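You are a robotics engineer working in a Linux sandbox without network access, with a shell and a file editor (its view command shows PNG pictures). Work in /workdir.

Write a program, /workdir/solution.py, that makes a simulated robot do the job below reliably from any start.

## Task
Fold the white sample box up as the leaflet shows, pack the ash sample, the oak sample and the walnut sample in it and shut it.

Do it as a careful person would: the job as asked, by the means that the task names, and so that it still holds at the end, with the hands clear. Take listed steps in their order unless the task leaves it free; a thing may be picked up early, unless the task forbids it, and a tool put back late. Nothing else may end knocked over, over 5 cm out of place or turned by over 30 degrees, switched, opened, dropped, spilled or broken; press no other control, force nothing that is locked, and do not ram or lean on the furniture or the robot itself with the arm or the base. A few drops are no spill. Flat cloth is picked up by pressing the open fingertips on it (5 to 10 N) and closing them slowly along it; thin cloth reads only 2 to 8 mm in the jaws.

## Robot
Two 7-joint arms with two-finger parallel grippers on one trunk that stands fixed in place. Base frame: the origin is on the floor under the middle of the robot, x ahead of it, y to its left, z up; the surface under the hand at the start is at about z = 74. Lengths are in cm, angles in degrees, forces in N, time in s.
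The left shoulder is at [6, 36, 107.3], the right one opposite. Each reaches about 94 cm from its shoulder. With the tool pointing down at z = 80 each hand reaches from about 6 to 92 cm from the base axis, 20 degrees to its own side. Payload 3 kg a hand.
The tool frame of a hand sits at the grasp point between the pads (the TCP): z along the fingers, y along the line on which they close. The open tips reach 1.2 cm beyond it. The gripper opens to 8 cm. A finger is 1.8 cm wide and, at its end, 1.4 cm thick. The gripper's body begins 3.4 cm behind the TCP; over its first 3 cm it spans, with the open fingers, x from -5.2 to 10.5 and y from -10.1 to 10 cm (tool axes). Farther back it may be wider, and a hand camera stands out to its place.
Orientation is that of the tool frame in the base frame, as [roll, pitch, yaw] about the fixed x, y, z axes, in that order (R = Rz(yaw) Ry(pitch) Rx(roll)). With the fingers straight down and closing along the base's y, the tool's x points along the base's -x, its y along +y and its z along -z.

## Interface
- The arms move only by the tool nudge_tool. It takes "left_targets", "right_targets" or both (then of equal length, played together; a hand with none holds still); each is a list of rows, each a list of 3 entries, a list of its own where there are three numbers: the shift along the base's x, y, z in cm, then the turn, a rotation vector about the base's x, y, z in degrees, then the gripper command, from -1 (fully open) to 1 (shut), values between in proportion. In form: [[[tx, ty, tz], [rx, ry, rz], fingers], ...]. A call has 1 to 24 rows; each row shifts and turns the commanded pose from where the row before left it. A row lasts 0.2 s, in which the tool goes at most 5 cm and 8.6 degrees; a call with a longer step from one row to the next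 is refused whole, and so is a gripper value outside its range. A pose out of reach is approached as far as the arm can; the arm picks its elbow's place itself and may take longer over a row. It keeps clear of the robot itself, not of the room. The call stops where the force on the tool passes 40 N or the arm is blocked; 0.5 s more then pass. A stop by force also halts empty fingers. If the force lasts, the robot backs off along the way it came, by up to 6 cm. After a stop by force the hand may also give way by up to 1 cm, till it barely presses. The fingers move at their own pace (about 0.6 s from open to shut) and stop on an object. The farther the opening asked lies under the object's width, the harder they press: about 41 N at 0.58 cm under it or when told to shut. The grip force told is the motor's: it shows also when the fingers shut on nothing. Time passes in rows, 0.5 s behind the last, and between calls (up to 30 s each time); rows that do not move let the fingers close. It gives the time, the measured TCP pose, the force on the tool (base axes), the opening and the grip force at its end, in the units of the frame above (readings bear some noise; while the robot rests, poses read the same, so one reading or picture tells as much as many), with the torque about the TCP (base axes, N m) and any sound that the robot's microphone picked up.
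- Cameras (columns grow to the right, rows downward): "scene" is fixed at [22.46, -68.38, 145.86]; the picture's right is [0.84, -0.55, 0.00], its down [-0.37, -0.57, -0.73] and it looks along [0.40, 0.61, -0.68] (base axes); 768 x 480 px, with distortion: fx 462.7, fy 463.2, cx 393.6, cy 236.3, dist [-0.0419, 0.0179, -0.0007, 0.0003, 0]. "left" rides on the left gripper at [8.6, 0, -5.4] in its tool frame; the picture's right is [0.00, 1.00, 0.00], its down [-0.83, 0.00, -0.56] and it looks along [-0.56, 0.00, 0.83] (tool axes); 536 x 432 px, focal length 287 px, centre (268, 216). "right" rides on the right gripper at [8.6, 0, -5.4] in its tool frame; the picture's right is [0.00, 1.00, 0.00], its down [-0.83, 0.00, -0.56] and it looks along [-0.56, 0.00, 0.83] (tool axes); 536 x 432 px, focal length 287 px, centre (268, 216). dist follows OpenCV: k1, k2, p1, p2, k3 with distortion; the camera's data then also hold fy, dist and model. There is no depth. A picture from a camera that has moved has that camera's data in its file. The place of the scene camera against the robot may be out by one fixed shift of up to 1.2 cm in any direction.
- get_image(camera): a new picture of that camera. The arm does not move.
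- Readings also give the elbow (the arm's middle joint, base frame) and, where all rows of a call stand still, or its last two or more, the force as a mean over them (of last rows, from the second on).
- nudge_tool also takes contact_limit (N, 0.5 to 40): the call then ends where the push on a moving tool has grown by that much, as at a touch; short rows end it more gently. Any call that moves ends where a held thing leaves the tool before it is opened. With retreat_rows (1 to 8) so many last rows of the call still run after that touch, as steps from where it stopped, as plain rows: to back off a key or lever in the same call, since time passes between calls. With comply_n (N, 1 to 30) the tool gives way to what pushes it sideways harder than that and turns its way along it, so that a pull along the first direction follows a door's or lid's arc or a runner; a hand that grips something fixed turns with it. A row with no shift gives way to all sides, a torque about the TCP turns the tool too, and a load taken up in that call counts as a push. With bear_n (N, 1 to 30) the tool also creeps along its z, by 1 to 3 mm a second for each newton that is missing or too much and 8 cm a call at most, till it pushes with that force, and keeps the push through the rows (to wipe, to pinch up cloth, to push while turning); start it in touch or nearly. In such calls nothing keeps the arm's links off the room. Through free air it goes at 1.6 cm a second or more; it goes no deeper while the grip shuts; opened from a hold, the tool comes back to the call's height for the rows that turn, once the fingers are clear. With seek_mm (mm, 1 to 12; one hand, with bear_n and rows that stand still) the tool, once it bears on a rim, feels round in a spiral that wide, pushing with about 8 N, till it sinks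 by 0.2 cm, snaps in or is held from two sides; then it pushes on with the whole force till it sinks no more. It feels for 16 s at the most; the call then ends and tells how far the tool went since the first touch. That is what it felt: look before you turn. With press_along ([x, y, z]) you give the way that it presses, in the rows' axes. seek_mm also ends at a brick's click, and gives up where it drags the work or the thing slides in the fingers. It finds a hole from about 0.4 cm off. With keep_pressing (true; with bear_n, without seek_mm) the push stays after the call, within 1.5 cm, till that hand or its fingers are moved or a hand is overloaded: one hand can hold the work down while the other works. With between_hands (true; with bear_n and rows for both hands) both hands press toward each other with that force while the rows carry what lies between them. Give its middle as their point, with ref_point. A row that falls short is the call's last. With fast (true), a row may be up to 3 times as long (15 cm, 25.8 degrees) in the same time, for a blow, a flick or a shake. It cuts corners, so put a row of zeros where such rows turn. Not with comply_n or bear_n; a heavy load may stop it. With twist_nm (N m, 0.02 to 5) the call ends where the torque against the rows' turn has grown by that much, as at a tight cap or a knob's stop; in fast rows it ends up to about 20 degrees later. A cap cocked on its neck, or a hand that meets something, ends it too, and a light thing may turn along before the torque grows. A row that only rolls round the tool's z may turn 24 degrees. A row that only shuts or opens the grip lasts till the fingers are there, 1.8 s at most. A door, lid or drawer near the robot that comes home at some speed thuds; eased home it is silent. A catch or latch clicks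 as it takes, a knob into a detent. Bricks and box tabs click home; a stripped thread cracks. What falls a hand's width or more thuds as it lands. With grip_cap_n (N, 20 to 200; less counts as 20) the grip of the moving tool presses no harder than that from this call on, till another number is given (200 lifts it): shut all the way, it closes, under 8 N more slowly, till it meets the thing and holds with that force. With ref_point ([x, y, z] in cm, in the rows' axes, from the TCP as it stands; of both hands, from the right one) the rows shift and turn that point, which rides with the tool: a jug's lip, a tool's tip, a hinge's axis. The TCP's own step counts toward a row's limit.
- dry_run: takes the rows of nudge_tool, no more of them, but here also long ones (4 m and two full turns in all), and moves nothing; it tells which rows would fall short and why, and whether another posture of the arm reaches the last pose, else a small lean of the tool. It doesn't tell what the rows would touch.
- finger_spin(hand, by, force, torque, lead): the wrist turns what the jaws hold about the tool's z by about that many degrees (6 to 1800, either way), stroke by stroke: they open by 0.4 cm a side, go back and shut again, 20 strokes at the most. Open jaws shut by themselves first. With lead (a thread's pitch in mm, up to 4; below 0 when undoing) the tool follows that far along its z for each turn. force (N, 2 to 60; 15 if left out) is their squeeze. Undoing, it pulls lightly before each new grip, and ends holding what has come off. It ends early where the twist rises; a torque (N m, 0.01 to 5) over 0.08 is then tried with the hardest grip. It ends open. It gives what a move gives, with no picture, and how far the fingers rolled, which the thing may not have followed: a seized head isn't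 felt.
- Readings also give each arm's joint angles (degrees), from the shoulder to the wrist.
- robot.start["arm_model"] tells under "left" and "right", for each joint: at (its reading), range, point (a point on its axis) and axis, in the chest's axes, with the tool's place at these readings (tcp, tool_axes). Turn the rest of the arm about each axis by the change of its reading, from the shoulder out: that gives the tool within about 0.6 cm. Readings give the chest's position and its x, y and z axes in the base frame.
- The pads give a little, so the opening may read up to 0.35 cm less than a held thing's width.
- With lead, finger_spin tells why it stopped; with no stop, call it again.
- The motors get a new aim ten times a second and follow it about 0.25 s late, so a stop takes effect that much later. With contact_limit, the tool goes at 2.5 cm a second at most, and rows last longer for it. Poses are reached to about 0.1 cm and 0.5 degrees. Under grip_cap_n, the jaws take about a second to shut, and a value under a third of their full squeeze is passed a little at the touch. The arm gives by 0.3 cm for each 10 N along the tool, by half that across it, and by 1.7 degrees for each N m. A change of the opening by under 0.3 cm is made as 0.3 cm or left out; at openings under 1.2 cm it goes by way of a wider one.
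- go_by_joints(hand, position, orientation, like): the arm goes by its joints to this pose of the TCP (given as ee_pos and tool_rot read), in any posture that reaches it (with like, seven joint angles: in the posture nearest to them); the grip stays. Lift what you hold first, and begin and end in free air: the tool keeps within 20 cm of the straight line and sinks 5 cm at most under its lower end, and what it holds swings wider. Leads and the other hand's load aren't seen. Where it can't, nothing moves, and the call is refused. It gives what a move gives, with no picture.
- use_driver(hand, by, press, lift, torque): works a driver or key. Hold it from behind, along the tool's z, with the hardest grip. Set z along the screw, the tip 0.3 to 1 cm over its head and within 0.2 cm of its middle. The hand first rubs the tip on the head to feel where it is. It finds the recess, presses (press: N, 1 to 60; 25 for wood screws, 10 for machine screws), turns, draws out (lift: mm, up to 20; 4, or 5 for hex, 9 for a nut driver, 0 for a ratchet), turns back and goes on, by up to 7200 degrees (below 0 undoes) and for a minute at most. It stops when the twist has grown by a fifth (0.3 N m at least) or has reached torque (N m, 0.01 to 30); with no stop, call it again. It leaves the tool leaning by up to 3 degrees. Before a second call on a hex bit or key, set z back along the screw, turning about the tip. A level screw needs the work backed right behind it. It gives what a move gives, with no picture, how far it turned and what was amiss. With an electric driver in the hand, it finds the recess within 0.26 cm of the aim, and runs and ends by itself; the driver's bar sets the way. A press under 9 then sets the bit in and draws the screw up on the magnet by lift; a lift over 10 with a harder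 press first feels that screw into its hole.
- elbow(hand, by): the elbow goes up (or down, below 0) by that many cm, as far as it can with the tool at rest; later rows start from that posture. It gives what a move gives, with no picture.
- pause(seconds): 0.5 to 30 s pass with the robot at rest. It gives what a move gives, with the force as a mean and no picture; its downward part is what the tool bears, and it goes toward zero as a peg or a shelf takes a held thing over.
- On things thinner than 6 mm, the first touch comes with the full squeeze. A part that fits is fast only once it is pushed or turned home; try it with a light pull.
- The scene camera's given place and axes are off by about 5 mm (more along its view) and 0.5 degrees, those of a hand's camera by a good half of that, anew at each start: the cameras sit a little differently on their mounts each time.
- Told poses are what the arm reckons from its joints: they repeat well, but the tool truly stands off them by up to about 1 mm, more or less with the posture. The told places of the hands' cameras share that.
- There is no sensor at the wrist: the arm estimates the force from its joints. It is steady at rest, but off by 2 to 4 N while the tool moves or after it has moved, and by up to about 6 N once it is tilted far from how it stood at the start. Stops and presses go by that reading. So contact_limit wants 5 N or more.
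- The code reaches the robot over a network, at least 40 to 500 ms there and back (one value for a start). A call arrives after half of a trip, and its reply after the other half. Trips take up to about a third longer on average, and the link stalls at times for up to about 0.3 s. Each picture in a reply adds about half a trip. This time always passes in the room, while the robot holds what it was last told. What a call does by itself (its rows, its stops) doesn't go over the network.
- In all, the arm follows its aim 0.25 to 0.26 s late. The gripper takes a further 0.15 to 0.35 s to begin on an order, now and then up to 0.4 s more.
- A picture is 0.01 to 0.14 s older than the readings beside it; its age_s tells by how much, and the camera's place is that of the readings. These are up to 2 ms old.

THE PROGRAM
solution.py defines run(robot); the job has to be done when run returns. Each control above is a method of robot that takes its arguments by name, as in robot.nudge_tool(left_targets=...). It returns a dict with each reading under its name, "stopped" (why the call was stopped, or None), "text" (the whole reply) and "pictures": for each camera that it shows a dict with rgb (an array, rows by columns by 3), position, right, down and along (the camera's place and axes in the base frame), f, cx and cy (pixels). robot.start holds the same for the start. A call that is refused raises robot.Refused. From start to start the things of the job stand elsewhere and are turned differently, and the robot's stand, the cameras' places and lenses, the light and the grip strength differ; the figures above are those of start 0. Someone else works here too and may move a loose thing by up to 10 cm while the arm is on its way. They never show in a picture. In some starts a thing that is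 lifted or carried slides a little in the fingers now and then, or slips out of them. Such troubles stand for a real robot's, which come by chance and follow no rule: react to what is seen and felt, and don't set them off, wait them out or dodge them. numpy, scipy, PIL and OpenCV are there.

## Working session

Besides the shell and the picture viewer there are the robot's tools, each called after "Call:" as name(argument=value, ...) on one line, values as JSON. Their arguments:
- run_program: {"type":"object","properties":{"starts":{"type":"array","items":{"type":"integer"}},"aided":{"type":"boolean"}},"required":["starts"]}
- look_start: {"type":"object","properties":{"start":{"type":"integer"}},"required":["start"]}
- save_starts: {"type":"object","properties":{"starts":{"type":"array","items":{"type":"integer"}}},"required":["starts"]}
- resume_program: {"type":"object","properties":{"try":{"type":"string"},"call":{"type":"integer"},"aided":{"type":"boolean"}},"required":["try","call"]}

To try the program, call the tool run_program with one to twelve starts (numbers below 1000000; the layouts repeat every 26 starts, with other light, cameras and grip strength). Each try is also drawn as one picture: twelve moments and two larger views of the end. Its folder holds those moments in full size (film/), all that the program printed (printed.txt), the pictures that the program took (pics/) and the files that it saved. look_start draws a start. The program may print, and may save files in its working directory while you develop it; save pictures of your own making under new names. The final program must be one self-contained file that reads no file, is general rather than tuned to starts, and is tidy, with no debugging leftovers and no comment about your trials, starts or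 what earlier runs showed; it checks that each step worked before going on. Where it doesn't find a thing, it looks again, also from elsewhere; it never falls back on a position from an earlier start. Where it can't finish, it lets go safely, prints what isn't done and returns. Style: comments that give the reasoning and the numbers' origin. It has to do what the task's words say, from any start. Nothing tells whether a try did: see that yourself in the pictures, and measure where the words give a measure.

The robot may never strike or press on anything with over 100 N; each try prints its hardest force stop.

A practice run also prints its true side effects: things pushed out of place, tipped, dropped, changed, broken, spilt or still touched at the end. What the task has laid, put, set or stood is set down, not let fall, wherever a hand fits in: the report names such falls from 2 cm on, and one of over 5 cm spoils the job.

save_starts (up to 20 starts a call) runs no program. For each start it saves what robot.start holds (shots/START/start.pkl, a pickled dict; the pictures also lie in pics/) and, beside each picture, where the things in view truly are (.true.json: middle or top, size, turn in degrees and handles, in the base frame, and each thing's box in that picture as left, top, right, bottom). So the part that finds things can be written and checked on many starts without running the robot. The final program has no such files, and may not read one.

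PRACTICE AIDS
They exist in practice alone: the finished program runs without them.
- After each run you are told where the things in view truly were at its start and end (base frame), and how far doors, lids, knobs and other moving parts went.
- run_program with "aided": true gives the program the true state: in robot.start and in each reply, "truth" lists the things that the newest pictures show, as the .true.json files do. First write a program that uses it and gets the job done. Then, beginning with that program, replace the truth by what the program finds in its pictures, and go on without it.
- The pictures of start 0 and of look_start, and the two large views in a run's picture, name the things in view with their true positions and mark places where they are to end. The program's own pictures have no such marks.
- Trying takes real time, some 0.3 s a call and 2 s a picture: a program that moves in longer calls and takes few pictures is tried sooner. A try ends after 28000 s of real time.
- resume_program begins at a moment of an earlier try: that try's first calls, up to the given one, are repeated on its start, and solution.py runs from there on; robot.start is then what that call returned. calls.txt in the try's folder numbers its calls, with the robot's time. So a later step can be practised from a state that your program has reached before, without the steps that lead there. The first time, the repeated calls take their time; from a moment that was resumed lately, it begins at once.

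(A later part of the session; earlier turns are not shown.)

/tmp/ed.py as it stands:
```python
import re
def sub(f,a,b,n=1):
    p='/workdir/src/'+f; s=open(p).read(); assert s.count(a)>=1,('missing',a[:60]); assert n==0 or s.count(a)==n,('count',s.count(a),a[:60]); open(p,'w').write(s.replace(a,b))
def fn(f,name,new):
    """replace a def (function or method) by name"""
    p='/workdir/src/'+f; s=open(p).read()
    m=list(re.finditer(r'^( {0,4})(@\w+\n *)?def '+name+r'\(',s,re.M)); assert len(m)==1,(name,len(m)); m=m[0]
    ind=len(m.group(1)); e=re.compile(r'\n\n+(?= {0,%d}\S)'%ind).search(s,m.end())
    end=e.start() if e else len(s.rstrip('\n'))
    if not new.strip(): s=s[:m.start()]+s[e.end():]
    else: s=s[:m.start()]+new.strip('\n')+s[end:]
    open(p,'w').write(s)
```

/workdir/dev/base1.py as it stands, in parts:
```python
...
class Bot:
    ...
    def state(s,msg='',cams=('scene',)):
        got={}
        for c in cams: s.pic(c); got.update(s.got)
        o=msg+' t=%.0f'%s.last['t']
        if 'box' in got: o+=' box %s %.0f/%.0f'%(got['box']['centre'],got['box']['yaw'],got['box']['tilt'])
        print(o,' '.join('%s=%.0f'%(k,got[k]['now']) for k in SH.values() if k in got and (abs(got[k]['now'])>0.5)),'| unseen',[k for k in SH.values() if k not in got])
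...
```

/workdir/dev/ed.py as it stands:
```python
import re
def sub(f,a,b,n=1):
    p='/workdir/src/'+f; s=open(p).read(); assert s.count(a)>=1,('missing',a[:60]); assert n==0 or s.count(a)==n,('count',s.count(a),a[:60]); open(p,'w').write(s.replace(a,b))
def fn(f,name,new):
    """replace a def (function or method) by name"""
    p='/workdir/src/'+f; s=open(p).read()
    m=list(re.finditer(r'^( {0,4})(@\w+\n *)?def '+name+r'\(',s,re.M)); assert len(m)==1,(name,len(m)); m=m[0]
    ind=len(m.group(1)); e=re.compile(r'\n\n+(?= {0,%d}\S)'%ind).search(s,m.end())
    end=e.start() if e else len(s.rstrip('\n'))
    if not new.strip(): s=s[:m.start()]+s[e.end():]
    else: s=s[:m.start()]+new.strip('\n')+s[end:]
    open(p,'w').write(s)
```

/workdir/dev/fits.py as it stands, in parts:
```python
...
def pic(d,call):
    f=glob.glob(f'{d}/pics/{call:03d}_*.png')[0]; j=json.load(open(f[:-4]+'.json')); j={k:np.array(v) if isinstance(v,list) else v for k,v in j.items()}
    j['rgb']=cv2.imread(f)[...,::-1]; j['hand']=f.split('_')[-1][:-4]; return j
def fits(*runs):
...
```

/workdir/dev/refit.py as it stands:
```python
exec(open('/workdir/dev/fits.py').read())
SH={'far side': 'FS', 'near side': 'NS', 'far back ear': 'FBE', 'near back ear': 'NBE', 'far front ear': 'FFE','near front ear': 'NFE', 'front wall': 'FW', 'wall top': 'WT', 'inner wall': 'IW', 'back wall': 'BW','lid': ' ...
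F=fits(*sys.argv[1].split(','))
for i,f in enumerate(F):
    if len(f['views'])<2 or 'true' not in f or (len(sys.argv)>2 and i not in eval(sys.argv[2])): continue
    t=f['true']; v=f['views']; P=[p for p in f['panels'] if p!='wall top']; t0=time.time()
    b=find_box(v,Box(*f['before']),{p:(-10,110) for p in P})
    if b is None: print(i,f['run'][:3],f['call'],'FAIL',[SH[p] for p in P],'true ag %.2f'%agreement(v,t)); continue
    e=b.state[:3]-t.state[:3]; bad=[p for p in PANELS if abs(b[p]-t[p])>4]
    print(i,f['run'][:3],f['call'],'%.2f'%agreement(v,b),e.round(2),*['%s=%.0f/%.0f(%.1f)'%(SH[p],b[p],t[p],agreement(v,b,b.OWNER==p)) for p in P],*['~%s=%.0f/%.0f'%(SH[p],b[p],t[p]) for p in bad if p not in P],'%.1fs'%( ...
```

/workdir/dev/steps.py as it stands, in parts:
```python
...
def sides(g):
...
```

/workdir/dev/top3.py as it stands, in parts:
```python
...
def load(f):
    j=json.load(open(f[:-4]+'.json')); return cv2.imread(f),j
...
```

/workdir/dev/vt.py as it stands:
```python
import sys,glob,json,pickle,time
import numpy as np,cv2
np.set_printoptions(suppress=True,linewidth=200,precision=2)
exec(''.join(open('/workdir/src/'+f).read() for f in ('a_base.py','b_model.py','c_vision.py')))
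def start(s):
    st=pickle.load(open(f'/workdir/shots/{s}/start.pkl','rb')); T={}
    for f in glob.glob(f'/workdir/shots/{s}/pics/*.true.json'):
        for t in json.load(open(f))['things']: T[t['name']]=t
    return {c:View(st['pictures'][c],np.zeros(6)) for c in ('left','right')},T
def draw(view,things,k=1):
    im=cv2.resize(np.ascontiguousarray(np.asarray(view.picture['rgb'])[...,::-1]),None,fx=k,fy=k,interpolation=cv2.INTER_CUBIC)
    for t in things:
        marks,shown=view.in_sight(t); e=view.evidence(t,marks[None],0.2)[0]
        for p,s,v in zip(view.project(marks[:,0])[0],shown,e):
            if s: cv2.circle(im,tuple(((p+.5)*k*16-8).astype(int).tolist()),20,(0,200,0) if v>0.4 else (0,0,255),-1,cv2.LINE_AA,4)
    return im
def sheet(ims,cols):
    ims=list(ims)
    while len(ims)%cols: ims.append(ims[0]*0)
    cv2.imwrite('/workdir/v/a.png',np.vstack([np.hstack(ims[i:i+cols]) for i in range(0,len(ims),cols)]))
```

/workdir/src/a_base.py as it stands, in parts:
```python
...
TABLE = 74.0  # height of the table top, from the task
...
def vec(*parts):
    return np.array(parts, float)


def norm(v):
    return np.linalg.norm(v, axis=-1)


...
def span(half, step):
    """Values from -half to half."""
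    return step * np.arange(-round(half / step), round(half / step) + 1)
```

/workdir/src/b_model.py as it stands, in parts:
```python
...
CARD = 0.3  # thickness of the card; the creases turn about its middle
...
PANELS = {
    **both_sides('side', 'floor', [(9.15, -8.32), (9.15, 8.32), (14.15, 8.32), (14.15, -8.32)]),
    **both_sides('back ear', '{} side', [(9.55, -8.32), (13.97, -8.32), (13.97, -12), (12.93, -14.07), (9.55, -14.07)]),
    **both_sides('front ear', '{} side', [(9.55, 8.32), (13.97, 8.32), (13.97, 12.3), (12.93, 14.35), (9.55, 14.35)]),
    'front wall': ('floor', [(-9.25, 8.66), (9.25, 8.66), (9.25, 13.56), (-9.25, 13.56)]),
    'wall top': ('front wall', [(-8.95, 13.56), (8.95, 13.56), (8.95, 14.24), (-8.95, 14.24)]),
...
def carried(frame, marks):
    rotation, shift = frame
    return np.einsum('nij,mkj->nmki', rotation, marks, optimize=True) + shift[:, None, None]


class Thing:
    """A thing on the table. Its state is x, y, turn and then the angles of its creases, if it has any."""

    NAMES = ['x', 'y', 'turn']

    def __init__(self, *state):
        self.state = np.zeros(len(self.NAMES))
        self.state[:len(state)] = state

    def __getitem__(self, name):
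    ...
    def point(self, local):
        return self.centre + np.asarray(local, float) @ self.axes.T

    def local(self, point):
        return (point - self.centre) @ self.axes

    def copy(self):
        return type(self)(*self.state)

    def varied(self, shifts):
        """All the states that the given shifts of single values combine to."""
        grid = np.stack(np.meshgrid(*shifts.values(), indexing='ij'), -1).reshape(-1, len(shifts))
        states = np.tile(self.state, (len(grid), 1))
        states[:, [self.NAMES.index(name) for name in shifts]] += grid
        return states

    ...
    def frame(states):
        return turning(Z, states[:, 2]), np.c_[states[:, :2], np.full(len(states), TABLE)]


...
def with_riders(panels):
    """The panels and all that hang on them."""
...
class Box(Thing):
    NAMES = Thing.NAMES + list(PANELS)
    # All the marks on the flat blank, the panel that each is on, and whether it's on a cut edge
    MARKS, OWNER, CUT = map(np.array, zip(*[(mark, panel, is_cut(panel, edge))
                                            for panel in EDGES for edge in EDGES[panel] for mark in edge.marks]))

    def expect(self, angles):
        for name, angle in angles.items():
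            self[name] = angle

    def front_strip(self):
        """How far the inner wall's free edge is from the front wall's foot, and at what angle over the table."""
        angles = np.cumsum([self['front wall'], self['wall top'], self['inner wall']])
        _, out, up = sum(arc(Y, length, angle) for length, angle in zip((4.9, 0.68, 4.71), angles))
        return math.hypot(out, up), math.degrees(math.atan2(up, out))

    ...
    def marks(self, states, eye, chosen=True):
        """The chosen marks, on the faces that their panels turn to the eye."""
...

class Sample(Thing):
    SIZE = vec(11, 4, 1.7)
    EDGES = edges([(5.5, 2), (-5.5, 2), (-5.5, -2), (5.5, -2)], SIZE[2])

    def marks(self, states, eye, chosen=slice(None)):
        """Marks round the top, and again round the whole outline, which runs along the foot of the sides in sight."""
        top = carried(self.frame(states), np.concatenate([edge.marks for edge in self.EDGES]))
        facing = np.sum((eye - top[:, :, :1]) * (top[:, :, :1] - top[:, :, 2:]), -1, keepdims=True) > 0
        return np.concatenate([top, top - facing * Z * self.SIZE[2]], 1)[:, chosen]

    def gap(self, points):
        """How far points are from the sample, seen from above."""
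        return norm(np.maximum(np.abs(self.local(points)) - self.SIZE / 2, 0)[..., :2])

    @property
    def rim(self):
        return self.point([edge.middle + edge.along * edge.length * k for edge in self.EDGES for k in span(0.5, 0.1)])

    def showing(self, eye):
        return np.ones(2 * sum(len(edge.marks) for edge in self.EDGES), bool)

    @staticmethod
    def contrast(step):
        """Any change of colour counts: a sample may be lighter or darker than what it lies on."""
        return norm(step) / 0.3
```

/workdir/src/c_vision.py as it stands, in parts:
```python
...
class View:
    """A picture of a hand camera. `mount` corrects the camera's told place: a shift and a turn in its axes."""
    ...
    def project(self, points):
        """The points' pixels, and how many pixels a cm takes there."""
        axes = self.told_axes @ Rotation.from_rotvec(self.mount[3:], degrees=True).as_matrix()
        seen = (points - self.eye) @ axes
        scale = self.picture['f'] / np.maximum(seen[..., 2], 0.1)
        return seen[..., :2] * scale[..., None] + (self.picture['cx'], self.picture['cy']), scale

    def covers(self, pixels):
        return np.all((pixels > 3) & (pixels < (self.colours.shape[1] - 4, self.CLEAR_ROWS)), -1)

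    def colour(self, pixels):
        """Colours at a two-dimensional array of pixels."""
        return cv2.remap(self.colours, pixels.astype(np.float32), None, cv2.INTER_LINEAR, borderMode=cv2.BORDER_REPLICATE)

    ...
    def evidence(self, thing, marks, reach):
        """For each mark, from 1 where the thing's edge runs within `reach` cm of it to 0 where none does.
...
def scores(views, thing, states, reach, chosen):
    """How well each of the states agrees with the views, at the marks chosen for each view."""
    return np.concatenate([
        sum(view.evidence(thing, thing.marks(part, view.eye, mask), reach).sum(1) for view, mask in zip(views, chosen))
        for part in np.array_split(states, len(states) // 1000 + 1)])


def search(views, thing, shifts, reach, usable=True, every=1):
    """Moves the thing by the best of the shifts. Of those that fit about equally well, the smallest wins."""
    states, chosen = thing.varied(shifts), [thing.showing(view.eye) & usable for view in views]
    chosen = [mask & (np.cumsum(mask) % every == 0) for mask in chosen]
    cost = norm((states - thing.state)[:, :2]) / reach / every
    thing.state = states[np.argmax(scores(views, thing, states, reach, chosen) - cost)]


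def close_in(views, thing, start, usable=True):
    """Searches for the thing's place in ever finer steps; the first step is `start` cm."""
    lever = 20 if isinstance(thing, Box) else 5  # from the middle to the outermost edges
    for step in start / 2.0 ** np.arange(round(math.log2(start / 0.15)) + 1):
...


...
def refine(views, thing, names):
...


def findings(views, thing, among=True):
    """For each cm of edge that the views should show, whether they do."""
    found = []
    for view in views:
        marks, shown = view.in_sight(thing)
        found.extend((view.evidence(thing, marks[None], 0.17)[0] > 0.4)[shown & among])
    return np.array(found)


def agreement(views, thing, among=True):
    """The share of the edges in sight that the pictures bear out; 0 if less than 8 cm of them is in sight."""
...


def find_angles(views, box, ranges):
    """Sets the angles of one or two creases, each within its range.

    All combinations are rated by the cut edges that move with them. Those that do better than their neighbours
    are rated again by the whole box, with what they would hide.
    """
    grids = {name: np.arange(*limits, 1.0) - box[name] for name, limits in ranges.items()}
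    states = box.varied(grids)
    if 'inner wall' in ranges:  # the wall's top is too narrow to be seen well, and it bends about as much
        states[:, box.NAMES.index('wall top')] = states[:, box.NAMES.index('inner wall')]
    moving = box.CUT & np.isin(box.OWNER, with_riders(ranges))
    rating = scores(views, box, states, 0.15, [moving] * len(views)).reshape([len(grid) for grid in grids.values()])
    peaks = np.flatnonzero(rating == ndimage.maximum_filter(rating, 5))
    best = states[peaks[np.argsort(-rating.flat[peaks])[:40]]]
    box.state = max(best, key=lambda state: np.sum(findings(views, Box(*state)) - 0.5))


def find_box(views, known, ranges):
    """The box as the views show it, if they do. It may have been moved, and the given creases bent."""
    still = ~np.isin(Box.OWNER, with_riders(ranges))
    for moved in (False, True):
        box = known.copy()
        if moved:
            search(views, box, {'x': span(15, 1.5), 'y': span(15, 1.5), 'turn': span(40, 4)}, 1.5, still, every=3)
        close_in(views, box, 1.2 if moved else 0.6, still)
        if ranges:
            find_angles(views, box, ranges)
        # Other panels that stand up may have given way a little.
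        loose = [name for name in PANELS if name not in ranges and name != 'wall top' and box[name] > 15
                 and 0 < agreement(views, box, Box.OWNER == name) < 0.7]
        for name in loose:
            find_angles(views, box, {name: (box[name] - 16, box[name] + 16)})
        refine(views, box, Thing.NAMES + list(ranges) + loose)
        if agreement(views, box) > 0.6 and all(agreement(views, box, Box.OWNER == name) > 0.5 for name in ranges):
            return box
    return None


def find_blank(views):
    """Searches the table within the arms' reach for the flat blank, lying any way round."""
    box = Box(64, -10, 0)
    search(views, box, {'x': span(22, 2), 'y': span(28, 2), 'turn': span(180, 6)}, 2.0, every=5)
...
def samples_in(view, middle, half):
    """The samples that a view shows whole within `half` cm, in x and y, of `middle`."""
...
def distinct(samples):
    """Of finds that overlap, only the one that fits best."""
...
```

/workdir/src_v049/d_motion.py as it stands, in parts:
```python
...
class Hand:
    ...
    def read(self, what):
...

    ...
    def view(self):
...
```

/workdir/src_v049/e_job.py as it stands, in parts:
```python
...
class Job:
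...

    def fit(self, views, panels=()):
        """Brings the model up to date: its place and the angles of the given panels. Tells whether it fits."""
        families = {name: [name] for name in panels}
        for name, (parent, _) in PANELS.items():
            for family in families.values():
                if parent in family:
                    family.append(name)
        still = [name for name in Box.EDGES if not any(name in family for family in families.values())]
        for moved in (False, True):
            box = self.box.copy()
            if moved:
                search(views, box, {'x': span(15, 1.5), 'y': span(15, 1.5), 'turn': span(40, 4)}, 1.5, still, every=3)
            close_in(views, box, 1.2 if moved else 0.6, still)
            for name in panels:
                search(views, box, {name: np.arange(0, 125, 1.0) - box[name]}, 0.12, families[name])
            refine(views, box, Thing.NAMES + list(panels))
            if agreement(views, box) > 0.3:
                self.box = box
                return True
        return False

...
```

```bash
cd /workdir; python3 - <<'E'
exec(open('/workdir/dev/ed.py').read())
f='c_vision.py'
fn(f,'find_box','''
def find_box(views, known, ranges):
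    """The box as the views show it, if they do. It may have been moved, and the given creases bent."""
    def misfits(panel, limit):
        found = findings(views, box, Box.OWNER == panel)
        return len(found) >= 8 and found.mean() < limit

    still = ~np.isin(Box.OWNER, with_riders(ranges))
    for moved in (False, True):
        box = known.copy()
        if moved:
            search(views, box, {'x': span(15, 1.5), 'y': span(15, 1.5), 'turn': span(40, 4)}, 1.5, still, every=3)
        close_in(views, box, 1.2 if moved else 0.6, still)
        if ranges:
            find_angles(views, box, ranges)
        # Other panels that stand up may have given way a little.
        loose = [name for name in PANELS if name not in ranges and box[name] > 15 and misfits(name, 0.7)]
        for name in loose:
            find_angles(views, box, {name: (box[name] - 16, box[name] + 16)})
        refine(views, box, [*Thing.NAMES, *ranges, *loose] + ['wall top'] * ('inner wall' in ranges))
        if agreement(views, box) > 0.6 and not any(misfits(name, 0.5) for name in ranges):
            return box
    return None
''')
E
python3 dev/refit.py 044,046,047,049 '[17,35,39,48,49,50,51,52,76]'
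cat > /tmp/a.py <<'E'
exec(open('/workdir/dev/fits.py').read())
F=fits('044','046','047','049'); ims=[]
for i in (35,48,76):
    f=F[i]; v=f['views']; b=Box(*f['before']); R={p:(-10,110) for p in f['panels'] if p!='wall top'}
    close_in(v,b,0.6,~np.isin(Box.OWNER,with_riders(R))); print(b.state[:3]-f['true'].state[:3]); find_angles(v,b,R); print([b[p] for p in R],[f['true'][p] for p in R],agreement(v,b),np.sum(findings(v,b)-.5),np.sum(findings(v,f['true'])-.5))
    ims+=[draw(x,[b],1.6)[:470] for x in v]
sheet(ims,2)
E
python3 /tmp/a.py
```

```text
17 044 355 0.99 [ 0.03 -0.16  0.12] FW=1/0(1.0) IW=1/0(1.0) ~WT=-5/-0 2.4s
35 044 242 0.88 [-0.1  -0.09 -0.05] NS=75/76(0.5) NBE=85/86(0.9) 2.0s
39 044 291 0.99 [-0.02 -0.19  0.2 ] FW=1/0(1.0) IW=2/0(1.0) ~WT=-6/-0 2.2s
48 046 363 FAIL ['FW', 'IW'] true ag 0.76
49 046 371 0.85 [0.38 0.23 0.2 ] FW=55/51(0.0) IW=48/10(0.8) ~FS=88/82 ~NS=83/90 ~WT=13/49 2.2s
50 046 421 FAIL ['FW', 'IW'] true ag 0.95
51 047 366 FAIL ['FW', 'IW'] true ag 0.91
52 049 338 FAIL ['FW', 'IW'] true ag 1.00
76 049 747 FAIL ['BW', 'LID'] true ag 0.84
[ 0.06  0.02 -0.27]
[np.float64(75.0), np.float64(82.0)] [np.float64(76.3), np.float64(86.0)] 0.9523809523809523 66.5 59.5
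[-0.61  3.83 -2.38]
[np.float64(88.0), np.float64(13.0)] [np.float64(51.1), np.float64(10.1)] 0.35766423357664234 -19.5 40.5
[-0.01 -0.22 -0.22]
[np.float64(11.0), np.float64(33.0)] [np.float64(11.0), np.float64(32.7)] 0.9067164179104478 109.0 91.5
```

View /workdir/v/a.png

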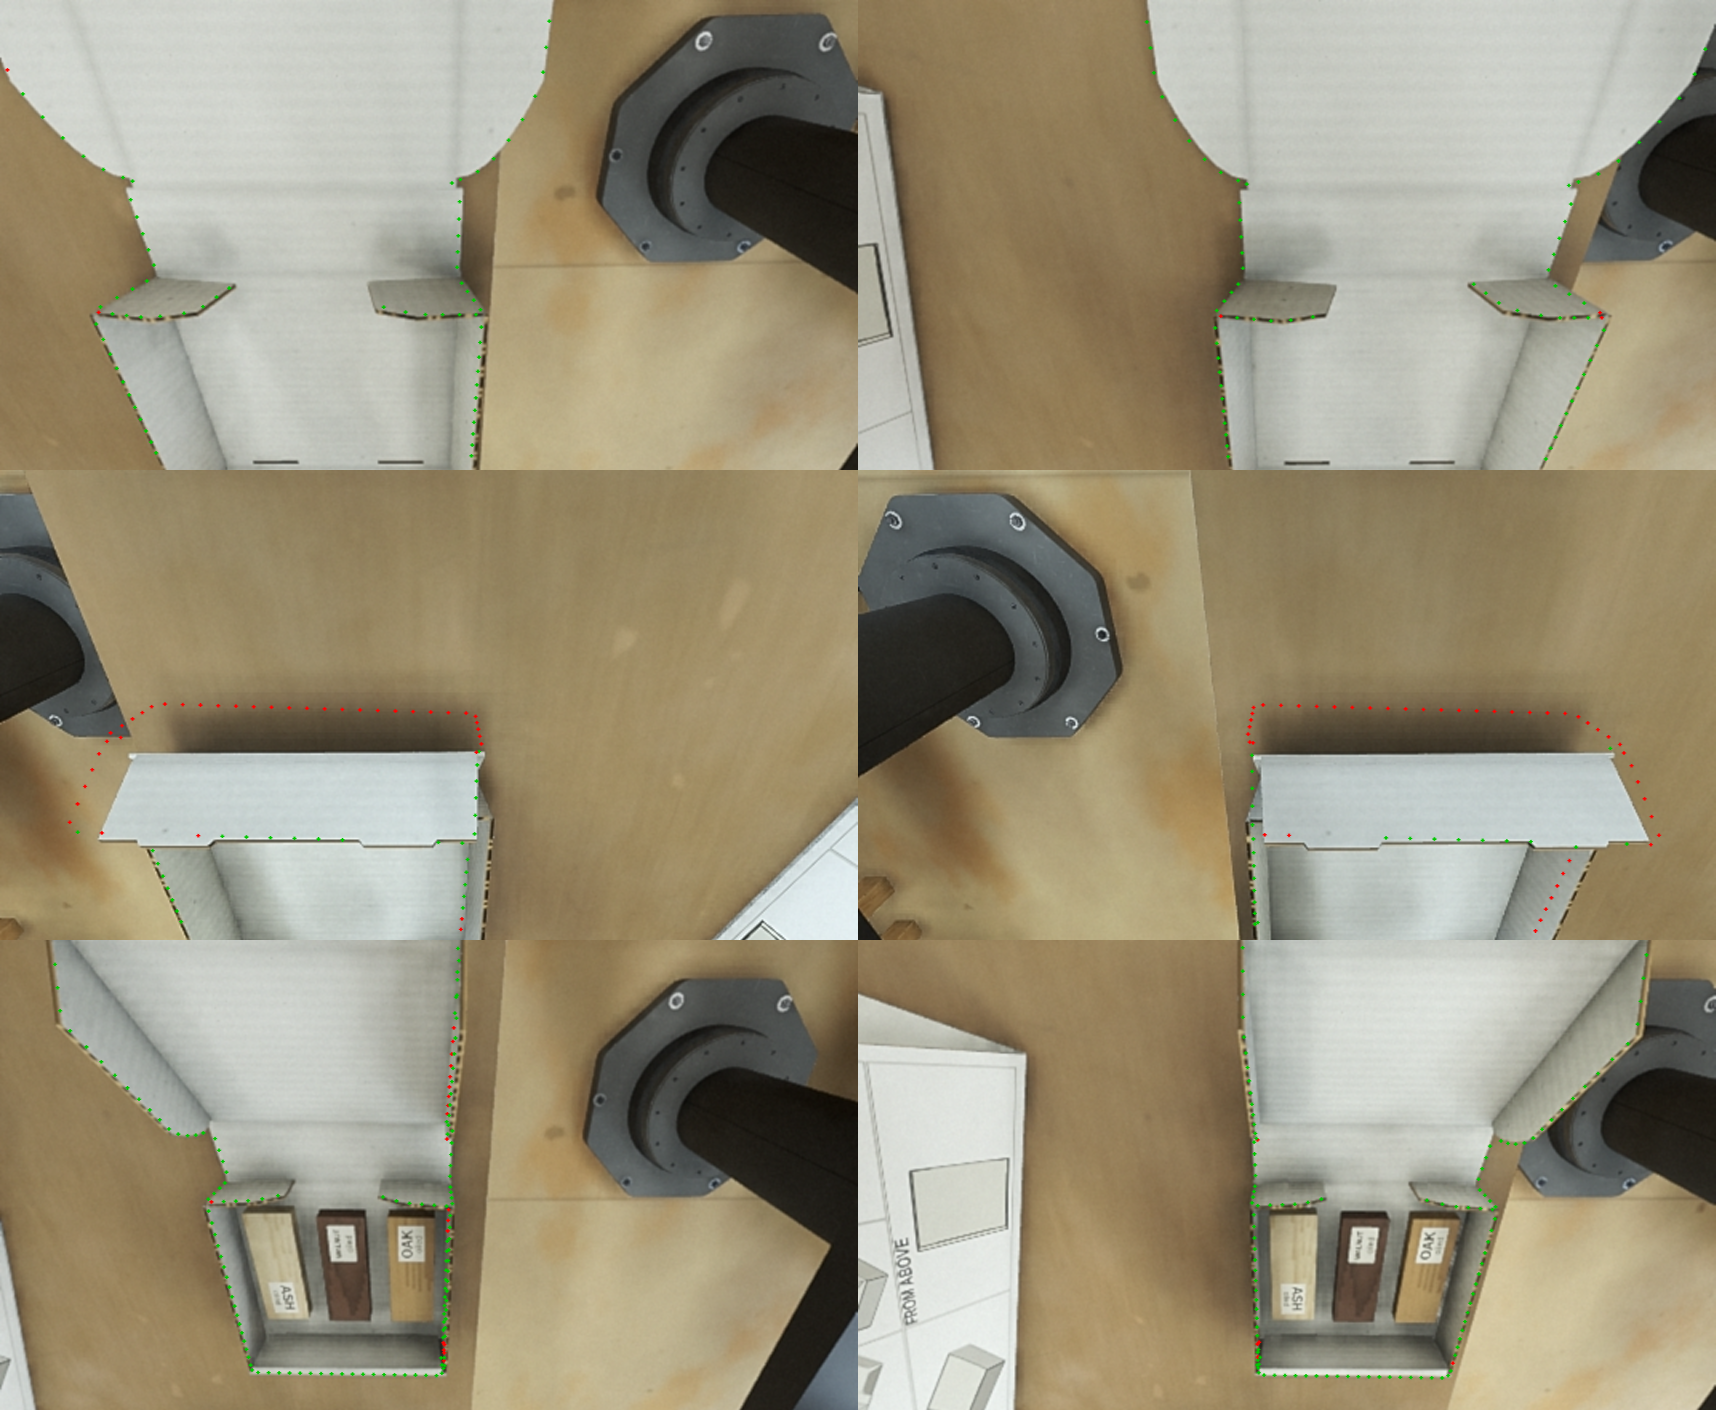

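```bash
cd /workdir; python3 - <<'E'
exec(open('/workdir/dev/ed.py').read())
f='c_vision.py'
sub(f,'''    def misfits(panel, limit):
        found = findings(views, box, Box.OWNER == panel)
''','''    def misfits(marks, limit):
        found = findings(views, box, marks)
''')
sub(f,"misfits(name, 0.7)]","misfits(Box.OWNER == name, 0.7)]")
sub(f,"not any(misfits(name, 0.5) for name in ranges)","not misfits(~still, 0.6)")
sub(f,"box.state = max(best, key=","box.state = max([box.state, *best], key=")
sub(f,"are rated again by the whole box, with what they would hide.","are rated again by the whole box, with what they would hide, and so are the angles that were expected.")
E
python3 dev/refit.py 044,046,047,049 '[48,49,50,51,52,76]'
cat > /tmp/a.py <<'E'
exec(open('/workdir/dev/fits.py').read())
d='/workdir/runs/049_start18'; S=pickle.load(open(d+'/state.pkl','rb')); m=np.array(S['states']['pack']['left'][0]); ims=[]
for n,ss in ((634,[(70.2,-1.8,88),(62.7,-1.4,89)]),(666,[(72.2,-1.8,90),(60.4,-1.3,89)]),(712,[(80.3,29.3,61)]),(727,[(80.3,29.3,61)])):
    v=View(pic(d,n),m); T=[]
    for s in ss:
        s=Sample(*s); close_in([v],s,0.3); refine([v],s,Thing.NAMES); T.append(s); print(n,s.state,agreement([v],s),v.covers(v.project(s.rim)[0]).mean())
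    ims.append(draw(v,T,1.6)[:520])
sheet(ims,2)
E
python3 /tmp/a.py
```

```text
48 046 363 FAIL ['FW', 'IW'] true ag 0.76
49 046 371 0.85 [0.38 0.23 0.2 ] FW=55/51(0.0) IW=48/10(0.8) ~FS=88/82 ~NS=83/90 ~WT=13/49 2.1s
50 046 421 FAIL ['FW', 'IW'] true ag 0.95
51 047 366 FAIL ['FW', 'IW'] true ag 0.91
52 049 338 FAIL ['FW', 'IW'] true ag 1.00
76 049 747 0.89 [ 0.01 -0.17 -0.25] BW=12/11(1.0) LID=32/33(0.3) 2.8s
634 [70.08 -2.15 87.94] 0.8 1.0
634 [62.42 -1.8  88.7 ] 1.0 1.0
666 [72.1  -2.19 89.34] 0.9333333333333333 1.0
666 [60.08 -1.73 88.86] 1.0 1.0
712 [80.06 29.15 60.99] 0.9 1.0
727 [80.1  29.19 60.86] 0.7333333333333333 1.0
```

View /workdir/v/a.png

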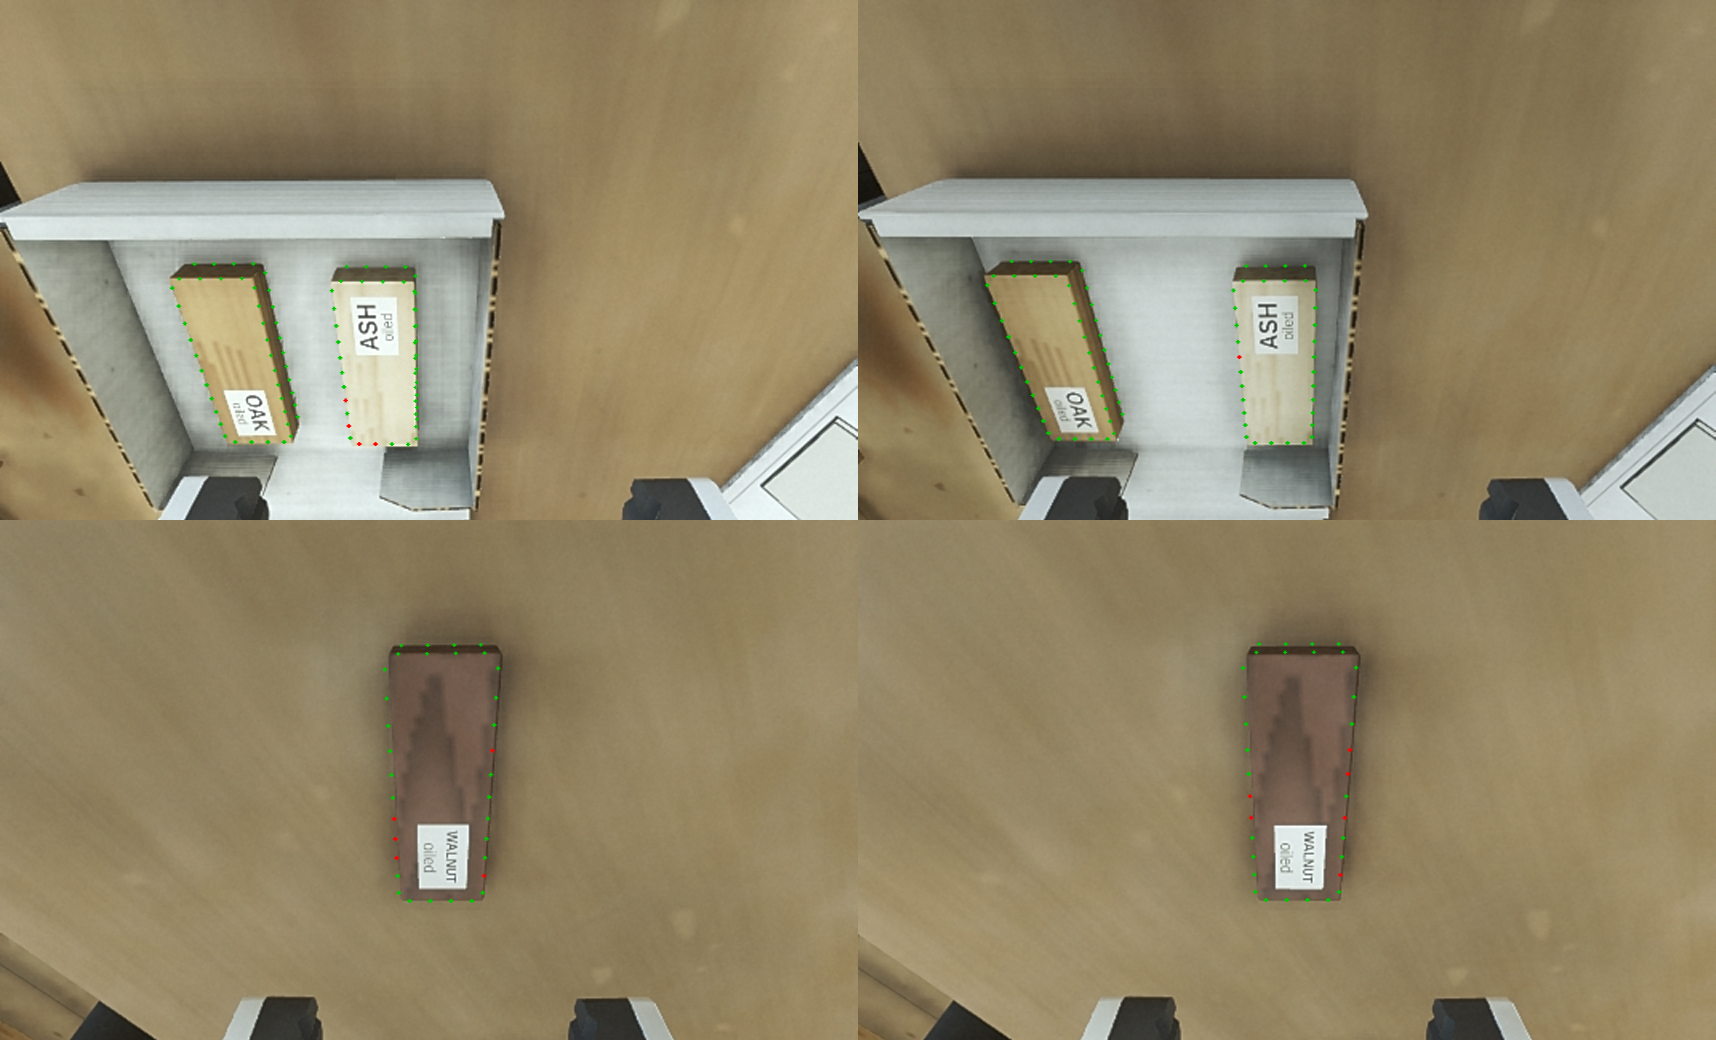

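```bash
cd /workdir; grep -il -E "slip|left the|leaves|slid" runs/*/trace.txt runs/*/printed.txt 2>/dev/null; python3 - <<'E'
import glob,pickle,re,numpy as np
for f in sorted(glob.glob('/workdir/runs/*/log.pkl')):
    try: L=pickle.load(open(f,'rb'))
    except: continue
    for i,l in enumerate(L):
        r=l.get('r') if isinstance(l,dict) else None
        if not r: continue
        s=str(r.get('stopped'))+' '+' '.join(x for x in r['text'].split('\n') if 'heard' in x)
        if re.search('held|thud|slip|left the|leav',s): print(f.split('/')[-2],i,l.get('tag','')[-50:],s[:110],r.get('left_ee_pos'),r.get('left_gripper_width'))
E
```

```text
runs/041_start0/trace.txt
runs/042_start0/trace.txt
runs/025_start10/printed.txt
runs/038_start10/printed.txt
runs/039_start10/printed.txt
038_start10 23  stopped in row 6 (left hand): the held thing left the tool; the commanded pose is now the measured one heard:  [54.34, 14.97, 86.01] 0.0
038_start10 49  stopped in row 3 (left hand): the held thing left the tool; the commanded pose is now the measured one  [71.56, 26.41, 85.96] 0.0
039_start10 37  stopped in row 4 (left hand): the held thing left the tool; the commanded pose is now the measured one  [82.0, 19.67, 80.07] 0.0
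041_start0 91 clear_table>move_one>bring>carry:895 stopped in row 8 (left hand): the held thing left the tool; the commanded pose is now the measured one  [71.67, 26.36, 78.55] 0.0
```

```bash
cd /workdir; cat > /tmp/a.py <<'E'
exec(open('/workdir/dev/fits.py').read())
F=fits('049'); ims=[]
for i in (0,):
    f=F[i]; v=f['views']; b=Box(*f['before']); R={p:(-10,110) for p in f['panels'] if p!='wall top'}; print(b.state)
    close_in(v,b,0.6,~np.isin(Box.OWNER,with_riders(R))); print(b.state[:3]-f['true'].state[:3]); find_angles(v,b,R); print([b[p] for p in R],[f['true'][p] for p in R],agreement(v,b),np.sum(findings(v,b)-.5),np.sum(findings(v,f['true'])-.5))
E
python3 /tmp/a.py
```

```text
[65.54 -0.32 -0.66 89.5  89.5  86.7  85.8  90.   90.   89.5  85.   94.    0.   -0.    0.1   0.2   0.  ]
[-0.16  1.38 -1.31]
[np.float64(67.0), np.float64(54.0)] [np.float64(89.4), np.float64(92.5)] 0.536 4.5 52.0
```

```bash
cd /workdir; python3 - <<'E'
exec(open('/workdir/dev/ed.py').read())
f='c_vision.py'
fn(f,'find_box','''
def find_box(views, known, ranges):
    """The box as the views show it, if they do. It may have been moved, and the creases in `ranges` bent."""
    def misfits(box, marks, limit):
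        found = findings(views, box, marks)
        return len(found) >= 8 and found.mean() < limit

    still, fitting = ~np.isin(Box.OWNER, with_riders(ranges)), []
    # The first guess is that all is about as expected. The next ones trust only the unbent panels, and search ever wider.
    for usable, distance in ((True, 0.6), (still, 0.15), (still, 0.6), (still, 15)):
        box = known.copy()
        if distance > 1.2:
            search(views, box, {'x': span(distance, 1.5), 'y': span(distance, 1.5), 'turn': span(40, 4)}, 1.5, usable, every=3)
        close_in(views, box, min(distance, 1.2), usable)
        if ranges:
            find_angles(views, box, ranges)
        # Other panels that stand up may have given way a little.
        loose = [name for name in PANELS if name not in ranges and box[name] > 15 and misfits(box, Box.OWNER == name, 0.7)]
        for name in loose:
            find_angles(views, box, {name: (box[name] - 16, box[name] + 16)})
        refine(views, box, [*Thing.NAMES, *ranges, *loose] + ['wall top'] * ('inner wall' in ranges))
        share = agreement(views, box)
        if share > 0.6 and not misfits(box, ~still, 0.6):
            fitting.append(box)
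            if share > 0.83:  # the other hand may hide a sixth of the edges
                break
    return max(fitting, key=lambda box: support(views, box), default=None)
''')
sub(f,'''def find_angles(''','''def support(views, thing):
    """What speaks for a state: the edges that are there, less those that should be and aren't."""
    return np.sum(2 * findings(views, thing) - 1)


def find_angles(''')
sub(f,"key=lambda state: np.sum(findings(views, Box(*state)) - 0.5))","key=lambda state: support(views, Box(*state)))")
E
python3 dev/refit.py 044,046,047,049 | awk 'NR>30'
```

```text
40 044 315 0.99 [-0.08 -0.17  0.15] FW=0/0(1.0) IW=1/0(1.0) 1.8s
41 044 339 1.00 [-0.08 -0.2   0.01] FW=1/0(1.0) IW=1/0(1.0) 1.9s
42 044 364 0.99 [-0.04 -0.22 -0.17] FW=1/0(1.0) IW=2/0(1.0) ~WT=-4/-0 1.8s
43 044 389 0.99 [-0.14 -0.15 -0.17] FW=1/0(1.0) IW=2/0(1.0) ~WT=-4/-0 1.7s
44 044 414 0.99 [-0.13 -0.19 -0.  ] FW=1/0(1.0) IW=3/0(1.0) ~WT=-5/-0 1.8s
45 044 438 0.99 [-0.13 -0.13  0.01] FW=1/0(1.0) IW=1/0(1.0) 1.7s
46 046 291 0.99 [-0.03 -0.21  0.21] FW=2/0(1.0) IW=1/1(1.0) ~WT=-5/-0 2.2s
47 046 313 0.95 [-0.15 -0.21 -0.  ] FW=47/44(1.0) IW=-1/1(0.9) ~WT=-3/1 2.0s
48 046 363 FAIL ['FW', 'IW'] true ag 0.76
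49 046 371 0.98 [-0.08 -0.23  0.22] FW=50/51(0.0) IW=49/10(1.0) ~WT=18/49 2.3s
50 046 421 1.00 [-0.04 -0.25 -0.17] FW=88/90(1.0) IW=74/109(0.0) 2.2s
51 047 366 FAIL ['FW', 'IW'] true ag 0.91
52 049 338 1.00 [-0.04 -0.17  0.09] FW=88/89(1.0) IW=82/92(0.0) ~WT=81/87 1.9s
53 049 345 0.97 [-0.05 -0.03 -0.07] 0.5s
54 049 356 0.88 [-0.11 -0.05 -0.07] FWG=4/0(1.0) 0.8s
55 049 388 0.88 [-0.09 -0.11 -0.07] FWG=92/90(1.0) 0.8s
56 049 399 0.88 [-0.2  -0.08 -0.07] NWG=-3/0(1.0) 0.7s
57 049 415 0.85 [-0.05 -0.13 -0.26] NWG=90/90(0.9) 0.7s
58 049 441 0.85 [-0.17 -0.12  0.18] FL=60/58(1.0) 0.9s
59 049 452 0.93 [-0.08 -0.23  0.01] BW=2/-0(1.0) LID=-2/0(1.0) 2.7s
60 049 467 0.83 [ 0.04 -0.07 -0.  ] BW=20/17(1.0) LID=-9/-3(0.9) ~FL=63/58 3.2s
61 049 481 0.93 [ 0.05 -0.25 -0.07] BW=22/19(1.0) LID=-5/-2(1.0) 2.6s
62 049 495 0.92 [ 0.03 -0.27 -0.25] BW=22/21(1.0) LID=-3/-2(1.0) 3.2s
63 049 509 0.92 [-0.03 -0.24 -0.14] BW=23/22(1.0) LID=-3/-2(1.0) 2.9s
64 049 523 0.93 [-0.08 -0.32  0.01] BW=22/22(0.9) LID=-1/-2(1.0) 2.7s
65 049 552 0.97 [-0.08 -0.19  0.09] 0.6s
66 049 579 0.97 [-0.1  -0.2   0.12] 0.6s
67 049 597 0.99 [-0.07 -0.19  0.12] 0.7s
68 049 611 0.99 [-0.11 -0.22  0.02] 0.6s
69 049 629 0.99 [-0.07 -0.19  0.11] 0.7s
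70 049 650 0.98 [-0.1  -0.19  0.14] 0.6s
71 049 665 0.98 [-0.09 -0.19  0.14] 0.7s
72 049 680 0.98 [-0.07 -0.19  0.09] 0.7s
73 049 695 0.98 [-0.12 -0.17  0.11] 0.5s
74 049 719 0.98 [-0.09 -0.22  0.06] 0.6s
75 049 740 1.00 [-0.15 -0.2   0.12] LID=109/33(0.0) ~BW=90/11 ~FL=90/58 1.4s
76 049 747 0.89 [ 0.01 -0.17 -0.25] BW=12/11(1.0) LID=32/33(0.3) 2.4s
77 049 767 1.00 [-0.03 -0.2   0.01] LID=109/33(0.0) ~BW=90/10 ~FL=90/58 1.3s
```

```bash
cd /workdir; python3 - <<'E'
exec(open('/workdir/dev/ed.py').read())
f='c_vision.py'
sub(f,'''def find_box(views, known, ranges):
    """The box as the views show it, if they do. It may have been moved, and the creases in `ranges` bent."""''','''def find_box(views, known, bent):
    """The box as the views show it, if they do. It may have been moved, and the creases of the given panels bent."""''')
sub(f,'''    still, fitting = ~np.isin(Box.OWNER, with_riders(ranges)), []
''','''    # The walls and the lid can't go far beyond square, since they come to lie on the ears and the sides.
    ranges = {name: (-10, 94 if name in ('front wall', 'back wall', 'lid') else 112) for name in bent}
    still, fitting = ~np.isin(Box.OWNER, with_riders(bent)), []
''')
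sub('../dev/refit.py',"{p:(-10,110) for p in P}","P")
f='e_job.py'
fn(f,'fit','''
    def fit(self, views, panels=()):
        """Brings the model up to date: its place and the angles of the given panels. Tells whether it fits."""
        box = find_box(views, self.box, panels)
        self.box = box or self.box
        return box is not None
''')
E
cat > /tmp/a.py <<'E'
exec(open('/workdir/dev/fits.py').read())
d='/workdir/runs/049_start18'; S=pickle.load(open(d+'/state.pkl','rb')); m=np.array(S['states']['pack']['left'][0]); ims=[]
for n,ss in ((634,[(70.2,-1.8,88),(62.7,-1.4,89)]),(666,[(72.2,-1.8,90),(60.4,-1.3,89)]),(712,[(80.3,29.3,61)]),(727,[(80.3,29.3,61)])):
    v=View(pic(d,n),m); T=[]
    for s in ss:
        s=Sample(*s); close_in([v],s,0.3); refine([v],s,Thing.NAMES); 
        face = s.point([(x, y, Sample.SIZE[2]) for x in span(4.5, 0.5) for y in span(1, 0.5)]); c = v.colour(v.project(face)[0][None])[0]
        print(n,s.state,agreement([v],s),np.percentile(c[:, 2] - c[:, 0], (25, 88)),scores([v],s,s.state[None],0.6,[slice(None,None,3)]))
    print([(x.state,x.fit) for x in samples_in(v,s.centre,(8,6))])
E
python3 /tmp/a.py
```

```text
634 [70.08 -2.15 87.94] 0.8 [-0.13  0.01] [14.11]
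634 [62.42 -1.8  88.7 ] 1.0 [-0.41  0.  ] [19.82]
[(array([62.42, -1.8 , 88.69]), np.float64(1.0)), (array([70.07, -2.15, 87.9 ]), np.float64(0.8))]
666 [72.1  -2.19 89.34] 0.9333333333333333 [-0.14  0.01] [15.42]
666 [60.08 -1.73 88.86] 1.0 [-0.46 -0.01] [20.]
[(array([60.08, -1.73, 88.86]), np.float64(1.0))]
712 [80.06 29.15 60.99] 0.9 [-0.36  0.03] [18.18]
[(array([80.05, 29.15, 60.97]), np.float64(0.9))]
727 [80.1  29.19 60.86] 0.7333333333333333 [-0.36  0.03] [18.09]
[(array([80.18, 29.33, 60.84]), np.float64(0.8666666666666667))]
```

```bash
cd /workdir; python3 - <<'E'
exec(open('/workdir/dev/ed.py').read())
f='b_model.py'
sub(f,'''    """A thing on the table. Its state is x, y, turn and then the angles of its creases, if it has any."""''','''    """A thing on the table. Its state is x, y, turn and whatever else its kind needs."""''')
sub(f,'''class Sample(Thing):
    SIZE = vec(11, 4, 1.7)
''','''class Sample(Thing):
    NAMES = Thing.NAMES + ['ground']  # the height of what it lies on
    TOLERANCE = 0.25
    SIZE = vec(11, 4, 1.7)
''')
sub(f,'''    NAMES = Thing.NAMES + list(PANELS)
''','''    NAMES = Thing.NAMES + list(PANELS)
    TOLERANCE = 0.17  # how far an edge may be from its mark
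''')
sub(f,'''        top = carried(self.frame(states), np.concatenate([edge.marks for edge in self.EDGES]))
''','''        top = carried(self.frame(states), np.concatenate([edge.marks for edge in self.EDGES])) + self['ground'] * Z
''')
sub(f,'''    def gap(self, points):''','''    def around(self, half_x, half_y):
        """States within so many cm of this one, turned every way."""
        return self.varied({'x': span(half_x, 0.8), 'y': span(half_y, 0.8), 'turn': np.arange(0, 180, 10)})

    @property
    def centre(self):
        return vec(self['x'], self['y'], TABLE + self['ground'])

    def gap(self, points):''')
sub(f,"return norm(step) / 0.3","return norm(step) / 0.25")
sub(f,'''    def front_strip(self):''','''    def encloses(self, points):
        """Whether points lie between the walls."""
        return np.all(np.abs(self.local(points)[..., :2]) < (9.4, 8.8), -1)

    def front_strip(self):''')
f='c_vision.py'
sub(f,"view.evidence(thing, marks[None], 0.17)","view.evidence(thing, marks[None], thing.TOLERANCE)")
fn(f,'samples_in','''
def samples_in(view, states):
    """The samples that a view shows whole, near any of the states."""
    states = states[view.covers(view.project(Thing.frame(states)[1])[0])]
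    if not len(states):
        return []
    rating, found = scores([view], Sample(*states[0]), states, 0.6, [slice(None, None, 3)]), []
    for _ in range(15):
        if rating.max() < 0:
            break
        sample = Sample(*states[np.argmax(rating)])
        rating[norm(states[:, :2] - sample.state[:2]) < 2] = -np.inf
        close_in([view], sample, 0.6)
        refine([view], sample, Thing.NAMES)
        face = sample.point([(x, y, Sample.SIZE[2]) for x in span(4.5, 0.5) for y in span(1, 0.5)])
        colours = view.colour(view.project(face)[0][None])[0]
        # The white label covers about a quarter of the top; even on the pale ash it is bluer by 0.12.
        wood, label = np.percentile(colours[:, 2] - colours[:, 0], (25, 88))
        sample.fit = agreement([view], sample)
        sample.darkness = np.ptp(np.percentile(colours[:, 2], (25, 88)))  # of the wood against its label
        if sample.fit > 0.8 and label - wood > 0.08 and view.covers(view.project(sample.rim)[0]).all():
            found.append(sample)
    return distinct(found)
''')
E
cat > /tmp/a.py <<'E'
exec(open('/workdir/dev/fits.py').read())
d='/workdir/runs/049_start18'; S=pickle.load(open(d+'/state.pkl','rb')); m=np.array(S['states']['pack']['left'][0]); box=Box(66.3,-1,-1.2)
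L=pickle.load(open(d+'/log.pkl','rb'))
files=sorted(int(f.split('/')[-1].split('_')[0]) for f in glob.glob(d+'/pics/*_left.png'))
for n in files:
    if n<560: continue
    v=View(pic(d,n),m); p=v.picture['position']
    if abs(p[2]-94.4)<0.3 and p[1]<16:
        st=Sample(*box.state[:2],0,CARD).around(8,7); ax,c=Thing.frame(st); cs=np.einsum('nij,kj->nki',ax,np.array([(x,y,0) for x in (-5,5) for y in (-1.5,1.5)]))+c[:,None]
        st=st[box.encloses(cs).all(1)]; k='in'
    elif p[2]<96: st=Sample(80.2,29.3).around(1.6,1.6); k='pick'
    else: st=Sample(82.5,12).around(30,36); k='table'
    print(n,k,*['%s %.2f d%.2f'%(x.state[:3].round(1),x.fit,x.darkness) for x in samples_in(v,st)])
E
python3 /tmp/a.py
```

```text
584 table [59.7 29.3 90.2] 1.00 d0.17 [67.8 29.2 90.5] 0.95 d0.55 [62.7  8.4 -1.4] 0.83 d1.00
587 table [67.8 29.2 90.3] 1.00 d0.56 [92.  29.4 60.5] 1.00 d0.97
590 pick
603 pick
605 pick
607 pick
611 table [70.2 -2.1 88.6] 1.00 d0.16 [67.8 29.2 90.5] 0.88 d0.54
614 table [67.8 29.1 90.3] 1.00 d0.57 [91.9 29.3 60.2] 1.00 d0.97 [70.1 -1.9 88.6] 0.97 d0.19
617 pick
630 pick
632 pick
634 pick
638 table [62.7 -1.6 88.9] 1.00 d0.63 [70.2 -2.1 88.6] 1.00 d0.16
641 table [92.  29.4 60.6] 1.00 d0.96 [70.2 -1.9 88.5] 0.97 d0.20
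644 pick
648 pick
650 pick
652 pick
662 pick
664 pick
666 pick
670 table [72.4 -2.2 89.5] 1.00 d0.19 [60.4  0.  89.3] 0.93 d0.56
673 table [91.9 29.4 60.3] 1.00 d0.97 [72.1 -2.  90. ] 1.00 d0.23
676 pick
680 pick
682 pick
684 pick
688 table [72.3 -2.1 89.7] 1.00 d0.19 [60.4 -0.8 89.4] 0.93 d0.61
691 table [92.  29.4 60.3] 1.00 d0.96 [72.2 -2.  90. ] 1.00 d0.24
701 pick
703 pick
705 pick
709 table [72.4 -2.2 89.5] 1.00 d0.19 [80.2 29.4 60.6] 1.00 d0.99 [60.4 -0.9 89.1] 0.93 d0.63
712 pick [80.1 29.2 61. ] 0.90 d1.09
716 pick
718 pick
720 pick
724 table [72.4 -2.2 89.8] 1.00 d0.18 [80.2 29.3 60.8] 1.00 d0.97 [60.4 -0.8 89.1] 0.93 d0.61 [62.7  8.4 -0.6] 0.82 d1.01
727 pick [80.1 29.1 61.1] 0.87 d1.09
731 pick
733 pick
735 pick
739 table [72.4 -2.1 89.6] 1.00 d0.19 [80.2 29.4 60.3] 1.00 d0.97 [60.4 -0.8 89. ] 0.93 d0.62 [76.1 -0.1 88.8] 0.82 d0.57 [62.7  8.5 -1.3] 0.82 d0.99
742 pick [80.1 29.1 61.8] 0.97 d1.09
746 pick
748 pick
750 pick
754 table [72.3 -2.2 89.7] 1.00 d0.19 [80.1 29.3 60.6] 1.00 d0.98 [60.4 -0.8 89.4] 0.93 d0.63 [76.2 -0.2 87.7] 0.82 d0.49 [62.7  8.4 -1.8] 0.82 d0.98
757 pick [80.1 29.1 61.2] 1.00 d1.08
770 pick
772 pick
774 pick
791 table
793 table
818 table
820 table
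```

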